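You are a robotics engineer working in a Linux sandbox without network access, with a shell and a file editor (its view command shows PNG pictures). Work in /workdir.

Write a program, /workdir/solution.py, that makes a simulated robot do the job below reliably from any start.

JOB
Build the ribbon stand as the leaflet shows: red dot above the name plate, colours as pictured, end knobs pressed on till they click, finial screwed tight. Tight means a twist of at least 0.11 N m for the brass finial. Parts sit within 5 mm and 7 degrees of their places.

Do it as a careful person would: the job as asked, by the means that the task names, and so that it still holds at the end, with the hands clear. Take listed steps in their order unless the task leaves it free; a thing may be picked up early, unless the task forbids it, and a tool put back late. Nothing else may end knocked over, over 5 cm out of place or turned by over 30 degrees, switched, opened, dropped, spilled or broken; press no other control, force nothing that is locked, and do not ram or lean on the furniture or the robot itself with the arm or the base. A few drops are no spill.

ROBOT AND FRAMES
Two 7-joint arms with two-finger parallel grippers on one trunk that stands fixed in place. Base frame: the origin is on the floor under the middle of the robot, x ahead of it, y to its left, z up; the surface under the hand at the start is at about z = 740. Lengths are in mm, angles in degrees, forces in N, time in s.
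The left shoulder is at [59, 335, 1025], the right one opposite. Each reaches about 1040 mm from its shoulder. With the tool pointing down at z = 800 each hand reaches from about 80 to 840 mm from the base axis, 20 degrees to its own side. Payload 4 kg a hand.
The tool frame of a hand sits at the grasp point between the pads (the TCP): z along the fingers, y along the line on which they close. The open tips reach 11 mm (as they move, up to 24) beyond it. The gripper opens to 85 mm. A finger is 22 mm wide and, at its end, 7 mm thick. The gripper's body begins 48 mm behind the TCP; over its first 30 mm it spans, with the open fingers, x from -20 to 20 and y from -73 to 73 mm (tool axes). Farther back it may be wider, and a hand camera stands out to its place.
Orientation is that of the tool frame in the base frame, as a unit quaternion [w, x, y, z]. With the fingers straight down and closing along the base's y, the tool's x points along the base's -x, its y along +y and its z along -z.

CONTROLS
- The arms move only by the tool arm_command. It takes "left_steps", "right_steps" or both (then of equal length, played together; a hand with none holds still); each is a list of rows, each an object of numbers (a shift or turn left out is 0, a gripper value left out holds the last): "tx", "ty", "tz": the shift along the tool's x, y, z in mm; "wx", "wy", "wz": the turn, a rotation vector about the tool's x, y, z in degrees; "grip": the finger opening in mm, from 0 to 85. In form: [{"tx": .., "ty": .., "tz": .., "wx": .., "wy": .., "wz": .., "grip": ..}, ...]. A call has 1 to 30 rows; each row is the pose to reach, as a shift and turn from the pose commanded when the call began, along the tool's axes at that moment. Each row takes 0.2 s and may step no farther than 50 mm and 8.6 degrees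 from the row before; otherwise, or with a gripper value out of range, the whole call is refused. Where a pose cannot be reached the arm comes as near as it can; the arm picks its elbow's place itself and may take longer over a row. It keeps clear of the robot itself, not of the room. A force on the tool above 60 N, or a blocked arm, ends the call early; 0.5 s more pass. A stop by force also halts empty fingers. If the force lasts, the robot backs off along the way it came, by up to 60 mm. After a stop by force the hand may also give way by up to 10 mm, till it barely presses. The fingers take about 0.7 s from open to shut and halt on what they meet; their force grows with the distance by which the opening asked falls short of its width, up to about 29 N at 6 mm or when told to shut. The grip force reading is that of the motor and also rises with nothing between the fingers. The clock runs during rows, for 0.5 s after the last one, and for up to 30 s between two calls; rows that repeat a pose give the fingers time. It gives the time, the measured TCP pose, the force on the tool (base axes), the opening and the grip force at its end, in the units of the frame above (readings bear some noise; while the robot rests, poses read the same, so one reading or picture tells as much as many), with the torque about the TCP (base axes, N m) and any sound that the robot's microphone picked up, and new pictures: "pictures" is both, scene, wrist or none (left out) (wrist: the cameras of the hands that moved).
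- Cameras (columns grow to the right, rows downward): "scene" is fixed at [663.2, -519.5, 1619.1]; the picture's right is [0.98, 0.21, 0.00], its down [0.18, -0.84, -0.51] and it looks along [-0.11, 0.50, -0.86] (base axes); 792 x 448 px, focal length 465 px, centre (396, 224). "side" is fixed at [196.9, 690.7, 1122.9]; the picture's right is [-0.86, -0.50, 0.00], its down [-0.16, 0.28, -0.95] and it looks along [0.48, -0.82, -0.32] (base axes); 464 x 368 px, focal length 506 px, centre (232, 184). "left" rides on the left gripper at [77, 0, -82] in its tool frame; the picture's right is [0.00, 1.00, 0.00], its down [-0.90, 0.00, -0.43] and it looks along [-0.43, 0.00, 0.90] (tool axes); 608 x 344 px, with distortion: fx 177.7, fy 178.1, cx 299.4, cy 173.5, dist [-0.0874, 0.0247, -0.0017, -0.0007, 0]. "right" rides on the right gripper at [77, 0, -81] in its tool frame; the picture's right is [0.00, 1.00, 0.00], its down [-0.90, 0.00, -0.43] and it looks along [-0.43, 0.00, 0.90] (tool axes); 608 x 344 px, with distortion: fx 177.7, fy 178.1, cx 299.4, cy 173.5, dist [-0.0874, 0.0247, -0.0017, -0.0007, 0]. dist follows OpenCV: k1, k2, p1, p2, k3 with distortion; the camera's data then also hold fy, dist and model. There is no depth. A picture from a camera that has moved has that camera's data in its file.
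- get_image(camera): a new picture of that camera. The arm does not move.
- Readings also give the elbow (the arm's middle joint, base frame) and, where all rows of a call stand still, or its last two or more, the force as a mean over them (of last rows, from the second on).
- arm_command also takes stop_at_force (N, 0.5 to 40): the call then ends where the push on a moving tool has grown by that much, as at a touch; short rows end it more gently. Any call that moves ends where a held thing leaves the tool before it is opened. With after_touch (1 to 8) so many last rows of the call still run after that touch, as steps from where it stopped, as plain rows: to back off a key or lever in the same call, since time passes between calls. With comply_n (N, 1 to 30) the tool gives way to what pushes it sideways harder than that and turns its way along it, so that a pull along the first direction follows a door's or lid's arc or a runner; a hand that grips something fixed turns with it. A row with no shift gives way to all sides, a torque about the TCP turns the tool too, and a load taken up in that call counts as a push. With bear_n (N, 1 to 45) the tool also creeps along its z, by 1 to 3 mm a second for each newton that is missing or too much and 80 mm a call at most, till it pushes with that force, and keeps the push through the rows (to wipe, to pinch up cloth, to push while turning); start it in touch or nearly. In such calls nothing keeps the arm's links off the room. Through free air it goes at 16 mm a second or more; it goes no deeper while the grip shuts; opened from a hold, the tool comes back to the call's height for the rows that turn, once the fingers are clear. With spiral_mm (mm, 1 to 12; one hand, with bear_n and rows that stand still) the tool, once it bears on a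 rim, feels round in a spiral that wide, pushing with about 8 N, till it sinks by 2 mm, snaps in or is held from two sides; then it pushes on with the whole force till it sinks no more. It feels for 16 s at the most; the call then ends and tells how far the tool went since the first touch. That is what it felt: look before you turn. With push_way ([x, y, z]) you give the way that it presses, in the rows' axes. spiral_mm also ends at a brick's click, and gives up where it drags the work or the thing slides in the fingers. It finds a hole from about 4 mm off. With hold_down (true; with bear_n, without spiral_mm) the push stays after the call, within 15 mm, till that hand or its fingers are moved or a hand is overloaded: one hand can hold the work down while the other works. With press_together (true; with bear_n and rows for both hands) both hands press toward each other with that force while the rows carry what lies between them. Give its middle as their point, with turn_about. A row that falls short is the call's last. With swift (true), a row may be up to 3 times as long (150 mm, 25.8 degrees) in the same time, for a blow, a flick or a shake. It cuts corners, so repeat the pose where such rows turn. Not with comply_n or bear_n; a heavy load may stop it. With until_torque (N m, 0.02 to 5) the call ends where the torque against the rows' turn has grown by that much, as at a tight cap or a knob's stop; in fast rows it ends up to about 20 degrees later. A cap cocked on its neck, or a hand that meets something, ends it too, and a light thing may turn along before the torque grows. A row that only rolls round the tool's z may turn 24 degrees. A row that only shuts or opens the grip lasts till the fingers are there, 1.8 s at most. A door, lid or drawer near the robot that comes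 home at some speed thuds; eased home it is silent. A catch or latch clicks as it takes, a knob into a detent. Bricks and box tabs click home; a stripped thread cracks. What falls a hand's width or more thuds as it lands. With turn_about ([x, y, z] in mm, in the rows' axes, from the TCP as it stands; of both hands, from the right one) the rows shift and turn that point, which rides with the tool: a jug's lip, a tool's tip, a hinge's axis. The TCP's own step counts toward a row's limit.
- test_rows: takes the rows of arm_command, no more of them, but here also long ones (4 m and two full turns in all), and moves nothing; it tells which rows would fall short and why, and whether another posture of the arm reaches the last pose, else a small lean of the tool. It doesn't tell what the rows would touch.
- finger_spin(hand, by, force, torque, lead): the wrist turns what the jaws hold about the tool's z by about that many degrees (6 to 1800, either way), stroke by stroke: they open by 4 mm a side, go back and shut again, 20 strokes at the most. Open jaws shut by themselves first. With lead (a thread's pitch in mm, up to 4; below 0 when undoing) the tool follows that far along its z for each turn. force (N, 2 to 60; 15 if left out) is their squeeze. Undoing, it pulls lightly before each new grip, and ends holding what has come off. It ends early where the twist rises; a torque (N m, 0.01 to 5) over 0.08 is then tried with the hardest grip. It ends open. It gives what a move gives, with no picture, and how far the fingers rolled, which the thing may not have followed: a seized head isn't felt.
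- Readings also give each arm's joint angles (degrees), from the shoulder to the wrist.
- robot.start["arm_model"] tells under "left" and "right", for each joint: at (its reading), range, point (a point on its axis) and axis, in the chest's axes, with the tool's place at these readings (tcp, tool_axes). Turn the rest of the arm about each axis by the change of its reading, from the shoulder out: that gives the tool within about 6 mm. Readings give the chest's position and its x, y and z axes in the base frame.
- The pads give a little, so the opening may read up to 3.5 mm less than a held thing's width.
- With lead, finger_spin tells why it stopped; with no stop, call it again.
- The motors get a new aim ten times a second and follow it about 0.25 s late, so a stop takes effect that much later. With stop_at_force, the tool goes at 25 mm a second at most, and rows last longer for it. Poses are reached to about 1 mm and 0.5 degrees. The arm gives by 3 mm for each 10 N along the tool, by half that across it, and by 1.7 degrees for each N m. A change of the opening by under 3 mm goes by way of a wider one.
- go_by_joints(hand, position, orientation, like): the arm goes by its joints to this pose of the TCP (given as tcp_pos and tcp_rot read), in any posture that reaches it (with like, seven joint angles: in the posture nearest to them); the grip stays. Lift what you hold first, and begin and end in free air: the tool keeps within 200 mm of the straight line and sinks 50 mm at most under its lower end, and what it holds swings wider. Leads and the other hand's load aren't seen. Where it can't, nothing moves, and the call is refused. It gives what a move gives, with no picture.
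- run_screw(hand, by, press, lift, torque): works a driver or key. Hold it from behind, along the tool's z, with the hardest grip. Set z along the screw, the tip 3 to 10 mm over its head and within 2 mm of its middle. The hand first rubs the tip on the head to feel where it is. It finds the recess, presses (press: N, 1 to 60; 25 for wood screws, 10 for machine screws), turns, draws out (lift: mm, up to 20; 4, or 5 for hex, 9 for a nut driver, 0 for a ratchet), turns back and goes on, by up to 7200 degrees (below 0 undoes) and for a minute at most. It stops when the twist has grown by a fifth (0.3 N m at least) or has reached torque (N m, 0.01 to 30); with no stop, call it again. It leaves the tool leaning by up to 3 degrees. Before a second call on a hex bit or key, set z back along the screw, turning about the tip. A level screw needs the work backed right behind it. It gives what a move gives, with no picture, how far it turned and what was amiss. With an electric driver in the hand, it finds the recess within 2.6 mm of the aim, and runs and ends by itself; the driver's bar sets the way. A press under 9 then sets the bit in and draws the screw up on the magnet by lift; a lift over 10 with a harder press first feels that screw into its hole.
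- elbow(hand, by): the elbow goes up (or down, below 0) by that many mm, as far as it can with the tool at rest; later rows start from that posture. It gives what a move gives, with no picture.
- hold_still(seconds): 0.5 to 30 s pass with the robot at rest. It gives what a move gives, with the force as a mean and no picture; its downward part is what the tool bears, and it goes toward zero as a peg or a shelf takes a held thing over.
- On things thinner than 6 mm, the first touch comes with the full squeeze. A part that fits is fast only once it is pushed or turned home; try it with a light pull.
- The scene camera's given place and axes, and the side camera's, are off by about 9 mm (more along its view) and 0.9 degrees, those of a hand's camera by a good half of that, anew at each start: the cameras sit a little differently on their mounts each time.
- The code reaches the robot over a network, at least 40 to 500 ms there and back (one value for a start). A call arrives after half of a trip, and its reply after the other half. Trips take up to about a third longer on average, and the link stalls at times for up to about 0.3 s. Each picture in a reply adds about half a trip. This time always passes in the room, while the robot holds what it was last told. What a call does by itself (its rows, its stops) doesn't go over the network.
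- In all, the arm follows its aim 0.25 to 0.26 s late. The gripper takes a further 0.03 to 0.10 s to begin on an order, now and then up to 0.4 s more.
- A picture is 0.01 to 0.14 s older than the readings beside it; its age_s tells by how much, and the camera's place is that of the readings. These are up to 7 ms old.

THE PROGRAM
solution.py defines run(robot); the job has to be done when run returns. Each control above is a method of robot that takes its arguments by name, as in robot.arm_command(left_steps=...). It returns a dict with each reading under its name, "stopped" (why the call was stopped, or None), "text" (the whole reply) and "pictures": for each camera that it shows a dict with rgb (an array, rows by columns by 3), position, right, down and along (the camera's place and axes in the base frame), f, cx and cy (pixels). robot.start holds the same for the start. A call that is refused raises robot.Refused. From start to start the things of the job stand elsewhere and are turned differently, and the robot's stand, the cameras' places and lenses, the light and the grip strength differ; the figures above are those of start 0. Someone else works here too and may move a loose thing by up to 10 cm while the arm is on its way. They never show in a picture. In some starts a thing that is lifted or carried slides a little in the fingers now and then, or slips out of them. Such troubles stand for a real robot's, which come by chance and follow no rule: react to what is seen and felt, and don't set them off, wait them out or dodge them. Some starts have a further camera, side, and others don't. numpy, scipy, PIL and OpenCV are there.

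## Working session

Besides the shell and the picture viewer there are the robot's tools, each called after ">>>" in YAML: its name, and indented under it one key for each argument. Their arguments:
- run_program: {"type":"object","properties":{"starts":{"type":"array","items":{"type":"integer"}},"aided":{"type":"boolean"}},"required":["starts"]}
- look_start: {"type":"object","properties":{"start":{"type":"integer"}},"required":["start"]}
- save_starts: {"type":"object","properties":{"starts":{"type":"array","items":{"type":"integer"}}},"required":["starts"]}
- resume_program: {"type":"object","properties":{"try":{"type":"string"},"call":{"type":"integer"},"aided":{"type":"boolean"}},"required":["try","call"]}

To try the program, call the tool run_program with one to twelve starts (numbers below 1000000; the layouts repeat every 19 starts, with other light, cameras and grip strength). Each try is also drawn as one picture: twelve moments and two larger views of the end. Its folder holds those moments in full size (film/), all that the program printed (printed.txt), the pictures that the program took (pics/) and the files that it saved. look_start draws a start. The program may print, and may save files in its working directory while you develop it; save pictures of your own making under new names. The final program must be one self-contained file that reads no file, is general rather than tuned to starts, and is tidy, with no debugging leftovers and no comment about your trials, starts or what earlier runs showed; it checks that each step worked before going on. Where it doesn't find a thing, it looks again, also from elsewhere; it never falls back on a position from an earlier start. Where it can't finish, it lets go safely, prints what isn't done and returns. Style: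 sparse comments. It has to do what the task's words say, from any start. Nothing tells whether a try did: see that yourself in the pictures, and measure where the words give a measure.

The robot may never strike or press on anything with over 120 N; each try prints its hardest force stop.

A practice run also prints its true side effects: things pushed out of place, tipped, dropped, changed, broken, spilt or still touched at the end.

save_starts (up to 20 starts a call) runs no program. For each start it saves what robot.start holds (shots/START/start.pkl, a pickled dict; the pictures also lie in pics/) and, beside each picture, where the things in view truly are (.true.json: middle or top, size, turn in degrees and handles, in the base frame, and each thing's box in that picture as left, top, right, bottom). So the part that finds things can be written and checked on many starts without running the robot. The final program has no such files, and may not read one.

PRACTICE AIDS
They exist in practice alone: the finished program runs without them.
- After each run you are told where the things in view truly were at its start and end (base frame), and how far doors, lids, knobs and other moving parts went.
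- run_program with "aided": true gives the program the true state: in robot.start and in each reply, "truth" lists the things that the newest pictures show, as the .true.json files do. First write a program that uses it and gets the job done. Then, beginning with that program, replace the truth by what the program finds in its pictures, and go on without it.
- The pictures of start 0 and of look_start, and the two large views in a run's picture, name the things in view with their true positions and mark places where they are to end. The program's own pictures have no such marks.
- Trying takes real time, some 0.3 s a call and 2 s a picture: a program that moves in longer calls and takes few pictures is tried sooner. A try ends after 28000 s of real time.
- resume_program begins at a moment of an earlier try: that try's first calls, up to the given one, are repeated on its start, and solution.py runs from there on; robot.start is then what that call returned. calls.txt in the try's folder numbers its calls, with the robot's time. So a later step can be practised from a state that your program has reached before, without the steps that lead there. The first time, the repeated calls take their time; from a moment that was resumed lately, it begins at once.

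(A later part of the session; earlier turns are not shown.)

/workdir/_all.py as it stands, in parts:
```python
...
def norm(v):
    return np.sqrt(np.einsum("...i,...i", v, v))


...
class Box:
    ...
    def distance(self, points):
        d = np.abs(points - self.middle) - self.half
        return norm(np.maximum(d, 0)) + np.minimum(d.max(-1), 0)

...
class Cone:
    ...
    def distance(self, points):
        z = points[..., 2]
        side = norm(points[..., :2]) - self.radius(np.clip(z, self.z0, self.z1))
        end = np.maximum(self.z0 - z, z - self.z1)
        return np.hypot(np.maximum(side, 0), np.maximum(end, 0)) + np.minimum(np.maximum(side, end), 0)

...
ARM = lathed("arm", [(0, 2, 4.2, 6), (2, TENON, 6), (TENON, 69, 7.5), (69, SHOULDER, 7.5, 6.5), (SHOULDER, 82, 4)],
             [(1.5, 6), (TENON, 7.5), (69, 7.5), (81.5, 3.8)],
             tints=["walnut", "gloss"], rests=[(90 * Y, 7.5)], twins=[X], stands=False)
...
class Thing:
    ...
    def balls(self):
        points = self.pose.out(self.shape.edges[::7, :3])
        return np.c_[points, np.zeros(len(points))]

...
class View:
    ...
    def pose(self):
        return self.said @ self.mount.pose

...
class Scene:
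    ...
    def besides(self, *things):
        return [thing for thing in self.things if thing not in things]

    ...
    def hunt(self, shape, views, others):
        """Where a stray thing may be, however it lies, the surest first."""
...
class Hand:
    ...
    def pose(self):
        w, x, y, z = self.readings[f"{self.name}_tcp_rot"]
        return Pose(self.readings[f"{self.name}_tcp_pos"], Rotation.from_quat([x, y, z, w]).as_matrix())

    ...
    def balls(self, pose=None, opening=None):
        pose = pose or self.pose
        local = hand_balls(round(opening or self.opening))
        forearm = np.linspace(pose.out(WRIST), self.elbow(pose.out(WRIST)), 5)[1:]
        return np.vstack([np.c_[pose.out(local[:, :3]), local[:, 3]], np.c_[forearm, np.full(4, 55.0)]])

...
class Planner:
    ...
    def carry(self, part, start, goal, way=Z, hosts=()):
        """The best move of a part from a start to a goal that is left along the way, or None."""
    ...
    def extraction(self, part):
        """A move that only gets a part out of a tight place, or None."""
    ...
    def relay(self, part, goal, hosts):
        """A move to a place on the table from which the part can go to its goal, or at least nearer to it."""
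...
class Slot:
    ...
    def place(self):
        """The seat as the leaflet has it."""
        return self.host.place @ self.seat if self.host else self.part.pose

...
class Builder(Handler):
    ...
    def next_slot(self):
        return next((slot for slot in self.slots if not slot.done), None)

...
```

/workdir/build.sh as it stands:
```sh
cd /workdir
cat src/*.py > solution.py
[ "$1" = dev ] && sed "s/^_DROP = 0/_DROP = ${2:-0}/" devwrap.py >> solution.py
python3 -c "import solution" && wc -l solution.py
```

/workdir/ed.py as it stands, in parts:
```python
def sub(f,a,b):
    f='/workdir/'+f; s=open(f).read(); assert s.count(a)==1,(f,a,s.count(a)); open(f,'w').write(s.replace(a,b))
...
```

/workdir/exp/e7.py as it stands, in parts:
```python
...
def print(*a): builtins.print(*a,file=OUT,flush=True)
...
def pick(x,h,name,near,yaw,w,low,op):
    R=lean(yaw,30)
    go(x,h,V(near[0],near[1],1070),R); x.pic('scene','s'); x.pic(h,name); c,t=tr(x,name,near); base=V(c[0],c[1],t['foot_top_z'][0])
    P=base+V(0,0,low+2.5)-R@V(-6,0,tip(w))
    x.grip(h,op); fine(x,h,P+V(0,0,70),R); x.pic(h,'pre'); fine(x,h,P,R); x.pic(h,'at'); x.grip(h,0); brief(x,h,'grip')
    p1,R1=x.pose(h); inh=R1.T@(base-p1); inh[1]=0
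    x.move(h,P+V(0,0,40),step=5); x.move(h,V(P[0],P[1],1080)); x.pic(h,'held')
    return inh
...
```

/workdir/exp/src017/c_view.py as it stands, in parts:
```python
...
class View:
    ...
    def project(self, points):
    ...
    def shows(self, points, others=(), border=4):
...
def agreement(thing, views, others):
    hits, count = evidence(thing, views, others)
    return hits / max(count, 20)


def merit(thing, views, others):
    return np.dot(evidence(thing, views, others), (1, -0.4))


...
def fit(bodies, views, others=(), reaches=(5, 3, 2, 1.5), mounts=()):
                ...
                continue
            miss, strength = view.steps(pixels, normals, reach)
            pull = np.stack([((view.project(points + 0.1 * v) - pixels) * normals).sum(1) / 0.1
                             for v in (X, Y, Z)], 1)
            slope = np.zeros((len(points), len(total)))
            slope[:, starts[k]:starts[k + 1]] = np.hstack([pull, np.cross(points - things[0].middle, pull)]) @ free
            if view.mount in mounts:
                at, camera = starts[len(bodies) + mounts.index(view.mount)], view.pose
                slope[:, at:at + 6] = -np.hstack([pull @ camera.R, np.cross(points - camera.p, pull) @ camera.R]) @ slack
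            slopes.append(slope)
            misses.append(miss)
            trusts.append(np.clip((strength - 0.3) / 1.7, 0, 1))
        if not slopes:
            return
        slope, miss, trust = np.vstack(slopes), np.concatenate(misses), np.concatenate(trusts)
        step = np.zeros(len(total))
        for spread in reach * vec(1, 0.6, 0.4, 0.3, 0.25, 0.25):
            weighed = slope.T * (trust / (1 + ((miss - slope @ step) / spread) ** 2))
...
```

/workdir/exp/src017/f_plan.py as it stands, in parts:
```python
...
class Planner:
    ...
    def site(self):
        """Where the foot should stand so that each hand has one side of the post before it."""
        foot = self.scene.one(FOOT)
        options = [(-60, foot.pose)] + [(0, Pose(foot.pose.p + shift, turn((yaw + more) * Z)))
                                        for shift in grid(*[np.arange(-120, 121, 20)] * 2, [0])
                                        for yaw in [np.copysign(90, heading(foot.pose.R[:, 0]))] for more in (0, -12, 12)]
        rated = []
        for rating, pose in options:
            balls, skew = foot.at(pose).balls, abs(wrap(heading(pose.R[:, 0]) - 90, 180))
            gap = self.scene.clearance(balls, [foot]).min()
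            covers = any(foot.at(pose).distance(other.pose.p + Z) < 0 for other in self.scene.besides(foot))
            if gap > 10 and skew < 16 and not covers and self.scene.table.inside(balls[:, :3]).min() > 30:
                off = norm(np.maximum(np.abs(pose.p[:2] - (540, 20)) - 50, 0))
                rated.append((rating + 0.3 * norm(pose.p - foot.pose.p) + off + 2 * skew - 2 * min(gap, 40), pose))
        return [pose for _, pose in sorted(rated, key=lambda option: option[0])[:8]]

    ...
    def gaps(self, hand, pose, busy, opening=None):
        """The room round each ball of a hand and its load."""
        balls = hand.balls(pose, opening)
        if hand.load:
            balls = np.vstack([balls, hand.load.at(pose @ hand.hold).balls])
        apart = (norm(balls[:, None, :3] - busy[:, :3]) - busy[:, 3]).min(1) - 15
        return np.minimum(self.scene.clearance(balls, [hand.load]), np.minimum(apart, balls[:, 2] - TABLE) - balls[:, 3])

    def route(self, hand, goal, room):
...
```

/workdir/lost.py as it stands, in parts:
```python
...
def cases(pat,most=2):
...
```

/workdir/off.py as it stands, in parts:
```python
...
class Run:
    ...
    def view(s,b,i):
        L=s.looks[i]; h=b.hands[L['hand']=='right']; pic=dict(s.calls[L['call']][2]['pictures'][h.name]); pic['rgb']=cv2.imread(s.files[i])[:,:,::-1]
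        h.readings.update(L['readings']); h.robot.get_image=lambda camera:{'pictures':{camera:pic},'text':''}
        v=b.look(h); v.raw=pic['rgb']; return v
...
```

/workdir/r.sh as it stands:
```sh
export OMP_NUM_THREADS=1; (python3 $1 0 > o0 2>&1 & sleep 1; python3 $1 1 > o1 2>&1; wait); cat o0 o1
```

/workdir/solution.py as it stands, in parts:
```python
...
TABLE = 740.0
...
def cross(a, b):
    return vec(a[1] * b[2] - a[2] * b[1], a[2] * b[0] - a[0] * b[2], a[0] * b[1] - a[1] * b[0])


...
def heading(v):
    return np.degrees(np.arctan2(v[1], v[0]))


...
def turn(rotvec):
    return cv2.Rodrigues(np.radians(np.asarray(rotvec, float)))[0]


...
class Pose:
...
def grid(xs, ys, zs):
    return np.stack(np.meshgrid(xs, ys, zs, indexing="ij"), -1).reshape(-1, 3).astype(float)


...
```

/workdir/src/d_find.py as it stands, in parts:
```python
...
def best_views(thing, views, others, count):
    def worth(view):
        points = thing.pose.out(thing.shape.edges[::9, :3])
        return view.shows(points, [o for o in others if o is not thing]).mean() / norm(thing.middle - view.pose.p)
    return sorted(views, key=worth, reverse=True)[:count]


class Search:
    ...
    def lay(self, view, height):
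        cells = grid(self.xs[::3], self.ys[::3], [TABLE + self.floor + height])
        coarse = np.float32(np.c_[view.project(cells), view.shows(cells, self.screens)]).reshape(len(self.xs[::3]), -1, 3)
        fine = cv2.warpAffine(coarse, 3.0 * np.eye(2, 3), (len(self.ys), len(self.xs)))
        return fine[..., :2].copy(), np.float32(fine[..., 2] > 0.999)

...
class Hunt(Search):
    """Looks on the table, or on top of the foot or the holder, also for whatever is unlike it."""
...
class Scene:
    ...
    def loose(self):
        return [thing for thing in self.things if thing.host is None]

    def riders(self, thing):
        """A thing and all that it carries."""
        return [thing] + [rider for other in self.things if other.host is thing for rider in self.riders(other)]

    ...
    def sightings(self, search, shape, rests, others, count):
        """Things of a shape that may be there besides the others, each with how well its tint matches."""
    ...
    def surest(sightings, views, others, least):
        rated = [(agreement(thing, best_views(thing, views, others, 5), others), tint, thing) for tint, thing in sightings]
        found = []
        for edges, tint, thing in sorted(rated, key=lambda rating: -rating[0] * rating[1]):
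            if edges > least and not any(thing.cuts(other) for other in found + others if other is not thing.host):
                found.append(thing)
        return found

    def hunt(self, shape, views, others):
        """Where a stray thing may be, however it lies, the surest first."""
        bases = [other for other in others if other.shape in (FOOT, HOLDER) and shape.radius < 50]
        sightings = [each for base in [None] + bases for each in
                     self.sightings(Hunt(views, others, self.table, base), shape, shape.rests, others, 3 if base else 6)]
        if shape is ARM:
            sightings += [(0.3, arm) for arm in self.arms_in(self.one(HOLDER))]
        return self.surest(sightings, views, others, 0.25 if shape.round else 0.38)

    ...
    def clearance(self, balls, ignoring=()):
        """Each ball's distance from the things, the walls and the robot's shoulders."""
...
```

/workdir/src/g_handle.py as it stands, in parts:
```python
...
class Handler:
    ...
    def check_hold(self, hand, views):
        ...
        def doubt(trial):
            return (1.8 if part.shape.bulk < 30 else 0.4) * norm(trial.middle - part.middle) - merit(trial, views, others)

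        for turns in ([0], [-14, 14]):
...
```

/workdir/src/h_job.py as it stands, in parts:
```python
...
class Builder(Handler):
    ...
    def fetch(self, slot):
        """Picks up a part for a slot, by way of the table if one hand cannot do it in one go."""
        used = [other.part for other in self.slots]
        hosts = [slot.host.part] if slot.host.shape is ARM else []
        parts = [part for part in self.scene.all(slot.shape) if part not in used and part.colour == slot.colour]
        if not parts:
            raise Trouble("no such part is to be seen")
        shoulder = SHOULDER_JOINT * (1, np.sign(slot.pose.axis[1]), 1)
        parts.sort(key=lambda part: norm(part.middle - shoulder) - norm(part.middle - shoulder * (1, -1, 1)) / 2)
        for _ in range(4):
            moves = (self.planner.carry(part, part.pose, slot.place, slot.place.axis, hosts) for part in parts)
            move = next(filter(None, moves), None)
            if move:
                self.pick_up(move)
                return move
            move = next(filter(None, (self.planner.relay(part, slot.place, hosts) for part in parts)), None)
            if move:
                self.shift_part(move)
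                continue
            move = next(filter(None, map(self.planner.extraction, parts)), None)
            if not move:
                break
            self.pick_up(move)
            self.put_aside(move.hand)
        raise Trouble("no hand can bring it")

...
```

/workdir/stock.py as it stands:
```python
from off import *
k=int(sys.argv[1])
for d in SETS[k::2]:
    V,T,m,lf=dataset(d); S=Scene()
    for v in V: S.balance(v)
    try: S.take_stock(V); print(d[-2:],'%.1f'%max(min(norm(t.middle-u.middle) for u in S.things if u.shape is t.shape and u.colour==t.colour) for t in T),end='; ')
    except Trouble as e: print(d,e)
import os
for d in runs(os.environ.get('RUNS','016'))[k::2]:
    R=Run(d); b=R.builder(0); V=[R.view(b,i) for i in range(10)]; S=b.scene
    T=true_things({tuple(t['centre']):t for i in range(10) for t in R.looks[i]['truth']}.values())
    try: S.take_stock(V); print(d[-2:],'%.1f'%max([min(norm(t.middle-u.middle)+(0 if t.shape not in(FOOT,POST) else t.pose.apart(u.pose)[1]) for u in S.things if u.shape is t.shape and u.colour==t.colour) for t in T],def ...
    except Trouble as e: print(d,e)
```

```bash
cd /workdir && cat > t.py <<'E'
from lost import *
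k=int(sys.argv[1])
import off
all_=off.runs
import lost
lost.runs=lambda p:['/workdir/runs/017_start%d'%s for s in((2,12,15),(8,13))[k]]
for name,b,sh,V,C,T in cases('017',1):
    if not T or not sh.round: continue
    S=b.scene
    F=[f for f in S.hunt(sh,V,S.things)[:3] if norm(f.middle-T[0]['centre'])<10]
    if not F: print(name,'not found'); continue
    part=F[0]; S.things.append(part); slot=b.next_slot(); hosts=[slot.host.part] if slot.host.shape is ARM else []
    t0=time.time(); m=b.planner.carry(part,part.pose,slot.place,slot.place.axis,hosts); how='carry'
    if not m: m=b.planner.relay(part,slot.place,hosts); how='relay'
    if not m: m=b.planner.extraction(part); how='ext'
    print(name,slot.name,part.middle,part.pose.axis,how if m else None,m and m.pick.axis,'%.1fs'%(time.time()-t0),[(str(o),o.middle-part.middle) for o in S.besides(part) if o.distance(part.middle)<60],flush=True)
E
sh r.sh t.py
```

```text
017_start2:247 gold spool [531.8   56.   761.15] [-0.14  0.19  0.97] carry [ 0.05 -0.65 -0.76] 0.0s [('foot', array([ 70.66, -91.89,  -0.15]))]
017_start12:96 finial [521.3  -82.94 757.4 ] [ 0.7  -0.03 -0.71] ext [-0.17  0.01 -0.99] 10.1s []
017_start12:102 finial [ 531.05 -112.76  750.5 ] [0. 0. 1.] carry [ 0.    0.5  -0.87] 0.1s []
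017_start15:92 finial [ 625.33 -289.86  755.53] [-0.2   0.91  0.37] carry [ 0.13 -0.61 -0.78] 0.1s []
017_start15:98 finial [ 595.77 -240.95  755.  ] [0. 0. 1.] carry [ 0.13 -0.48 -0.87] 0.1s [('finial', array([ 28.01, -43.58,   1.59]))]
017_start15:123 finial [498.87 -88.12 768.73] [-0.35  0.65 -0.68] ext [-0.38  0.08 -0.92] 10.4s [('post', array([-5.43, 44.29, 91.11])), ('foot', array([-5.25, 44.28, -7.73]))]
017_start8:203 red spool [ 438.94 -229.57  764.25] [-0.06 -0.33  0.94] carry [-0.64  0.4  -0.65] 0.1s [('arm', array([-11.21,  54.86,  55.28])), ('foot', array([-5.92, 86.76, -3.25]))]
017_start13:93 finial [ 526.75 -166.37  755.11] [-0.33  0.94 -0.08] None None 11.9s [('gold spool', array([-27.5 , -35.35,  -0.11])), ('knob', array([55.25, 17.22, -4.61]))]
```

```bash
cd /workdir && python3 - <<'E'
from ed import *
sub('src/h_job.py','''            move = next(filter(None, map(self.planner.extraction, parts)), None)
''','''            move = next(filter(None, map(self.planner.extraction, parts + self.scene.neighbours(parts[0]))), None)
''')
sub('src/d_find.py','''    def riders(self, thing):''','''    def neighbours(self, thing):
        """The small loose parts close to a thing, the nearest first."""
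        gaps = {other: thing.distance(other.balls[:, :3]).min() for other in self.loose() if other.shape.round}
        return [other for other in sorted(gaps, key=gaps.get) if other is not thing and gaps[other] < 25]

    def riders(self, thing):''')
E
sh r.sh mock.py | tail -8 | cut -c1-200; sh r.sh stock.py | tail -5 | cut -c1-200
```

```text
3 OK cpu 10 sim 817 calls 273 pics 89 Rpo0 Rfi0 Lar0 Rar0 Lar0 Rar0 Rsp0 Rsp0 v Lsp0 Rsp0 Lsp0 Rkn0 Lkn0 Rkn0 Lkn0
5 OK cpu 13 sim 836 calls 281 pics 89 Lfo0 v(487,16,-90) Rpo0 Lfi0 Rar0 Lar0 Rar0 Lar0 Lsp0 Rsp0 Lsp0 Rsp0 Lkn0 Rkn0 Lkn0 Rkn0
7 OK cpu 13 sim 794 calls 270 pics 89 Lfo0 v(581,112,-90) Lpo0 Lfi1 Rar0 Lar0 Rar0 Lar0 Lsp0 Rsp0 Lsp0 Rsp0 Lkn0 Rkn0 Lkn0 Rkn0
9 OK cpu 11 sim 780 calls 262 pics 86 Lpo0 Lfi1 Rar0 Lar0 Rar0 Lar0 Lsp0 Rsp0 Lsp0 Rsp0 Lkn0 Rkn0 Lkn0 Rkn0
11 OK cpu 11 sim 782 calls 264 pics 86 Lpo0 Lfi1 Lar0 Rar0 Lar0 Rar0 Rsp0 Lsp0 Rsp0 Lsp0 Rkn0 Lkn0 Rkn0 Lkn0
13 OK cpu 12 sim 803 calls 271 pics 89 Lfo0 v(562,71,-90) Lpo2 Rfi0 Rar0 Lar0 Rar0 Lar0 Lsp0 Rsp0 Lsp0 Rsp0 Lkn0 Rkn0 Lkn0 Rkn0
15 OK cpu 12 sim 811 calls 274 pics 89 Rfo0 v(493,-43,-90) Lpo0 Rfi1 Rar0 Lar0 Rar0 Lar0 Lsp0 Rsp0 Lsp0 Rsp0 Lkn0 Rkn0 Lkn0 Rkn0
17 OK cpu 12 sim 805 calls 274 pics 89 Lfo2 v(595,44,90) Lpo0 Lfi0 Lar0 Rar0 Lar0 Rar0 Rsp0 Lsp0 Rsp0 Lsp0 Rkn0 Lkn0 Rkn0 Lkn0
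12 2.2; 21 1.1; 24 1.2; 38 1.1; 44 1.9; 47 1.2; 49 1.3; 52 1.8; 54 1.4; t1 0.8; 11 1.2; 13 1.3; 16 2.6; t3 2.0; t7 1.1; 20 0.8; 22 1.0; 27 1.1; 42 1.8; 45 0.9; 48 1.8; 51 1.3; 53 1.6; 55 1.1; 10 2.1; 
```

```bash
cd /workdir; sh build.sh; awk 'length>120{print FILENAME": "FNR": "length}' src/*.py; python3 -m pyflakes solution.py 2>&1 | head; python3 -m pycodestyle --max-line-length=125 solution.py 2>&1 | head -3; python3 - <<'E'
import ast,re,collections
s=open('solution.py').read(); t=ast.parse(s)
names=[n.name for n in ast.walk(t) if isinstance(n,(ast.FunctionDef,ast.ClassDef))]
names+=[x.id for n in t.body if isinstance(n,ast.Assign) for tg in n.targets for x in ast.walk(tg) if isinstance(x,ast.Name)]
names+=[n.attr for n in ast.walk(t) if isinstance(n,ast.Attribute) and isinstance(n.ctx,ast.Store)]
c=collections.Counter(re.findall(r'\w+',s)); print([n for n in set(names) if c[n]<2])
for f in ast.walk(t):
    if isinstance(f,ast.FunctionDef):
        st={n.id for n in ast.walk(f) if isinstance(n,ast.Name) and isinstance(n.ctx,ast.Store)}|{a.arg for a in f.args.args}
        ld={n.id for n in ast.walk(f) if isinstance(n,ast.Name) and isinstance(n.ctx,ast.Load)}
        u=st-ld-{'_','self'}
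        if u: print(f.name,u)
E
```

```text
1878 solution.py
src/c_view.py: 164: 121
src/d_find.py: 78: 122
src/d_find.py: 247: 123
src/d_find.py: 258: 121
src/f_plan.py: 195: 122
src/f_plan.py: 230: 121
src/g_handle.py: 123: 122
python3.13: No module named pyflakes
python3.13: No module named pycodestyle
['__str__', 'run', '__matmul__']
outline {'eye'}
outline {'eye'}
```

```bash
cd /workdir && python3 - <<'E'
from ed import *
sub('src/c_view.py','''                slope[:, at:at + 6] = -np.hstack([pull @ camera.R, np.cross(points - camera.p, pull) @ camera.R]) @ slack
''','''                twist = np.cross(points - camera.p, pull)
                slope[:, at:at + 6] = -np.hstack([pull @ camera.R, twist @ camera.R]) @ slack
''')
sub('src/d_find.py','''        coarse = np.float32(np.c_[view.project(cells), view.shows(cells, self.screens)]).reshape(len(self.xs[::3]), -1, 3)
        fine = cv2.warpAffine(coarse, 3.0''','''        coarse = np.c_[view.project(cells), view.shows(cells, self.screens)].reshape(len(self.xs[::3]), -1, 3)
        fine = cv2.warpAffine(np.float32(coarse), 3.0''')
sub('src/d_find.py','''        rated = [(agreement(thing, best_views(thing, views, others, 5), others), tint, thing) for tint, thing in sightings]
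''','''        rated = [(agreement(thing, best_views(thing, views, others, 5), others), tint, thing)
                 for tint, thing in sightings]
''')
sub('src/d_find.py','''        sightings = [each for base in [None] + bases for each in
                     self.sightings(Hunt(views, others, self.table, base), shape, shape.rests, others, 3 if base else 6)]
''','''        sightings = []
        for base in [None] + bases:
            search = Hunt(views, others, self.table, base)
            sightings += self.sightings(search, shape, shape.rests, others, 3 if base else 6)
''')
sub('src/f_plan.py','''        options = [(-60, foot.pose)] + [(0, Pose(foot.pose.p + shift, turn((yaw + more) * Z)))
                                        for shift in grid(*[np.arange(-120, 121, 20)] * 2, [0])
                                        for yaw in [np.copysign(90, heading(foot.pose.R[:, 0]))] for more in (0, -12, 12)]
''','''        yaw, steps = np.copysign(90, heading(foot.pose.R[:, 0])), np.arange(-120, 121, 20)
        options = [(-60, foot.pose)] + [(0, Pose(foot.pose.p + shift, turn((yaw + more) * Z)))
                                        for shift in grid(steps, steps, [0]) for more in (0, -12, 12)]
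''')
sub('src/f_plan.py','''        apart = (norm(balls[:, None, :3] - busy[:, :3]) - busy[:, 3]).min(1) - 15
        return np.minimum(self.scene.clearance(balls, [hand.load]), np.minimum(apart, balls[:, 2] - TABLE) - balls[:, 3])
''','''        apart = np.minimum((norm(balls[:, None, :3] - busy[:, :3]) - busy[:, 3]).min(1) - 15, balls[:, 2] - TABLE)
        return np.minimum(self.scene.clearance(balls, [hand.load]), apart - balls[:, 3])
''')
sub('src/g_handle.py','''            return (1.8 if part.shape.bulk < 30 else 0.4) * norm(trial.middle - part.middle) - merit(trial, views, others)
''','''            slid = norm(trial.middle - part.middle)
            return (1.8 if part.shape.bulk < 30 else 0.4) * slid - merit(trial, views, others)
''')
E
sh build.sh; awk 'length>120' solution.py; sh r.sh mock.py | grep -c OK
```

```text
1883 solution.py
18
```

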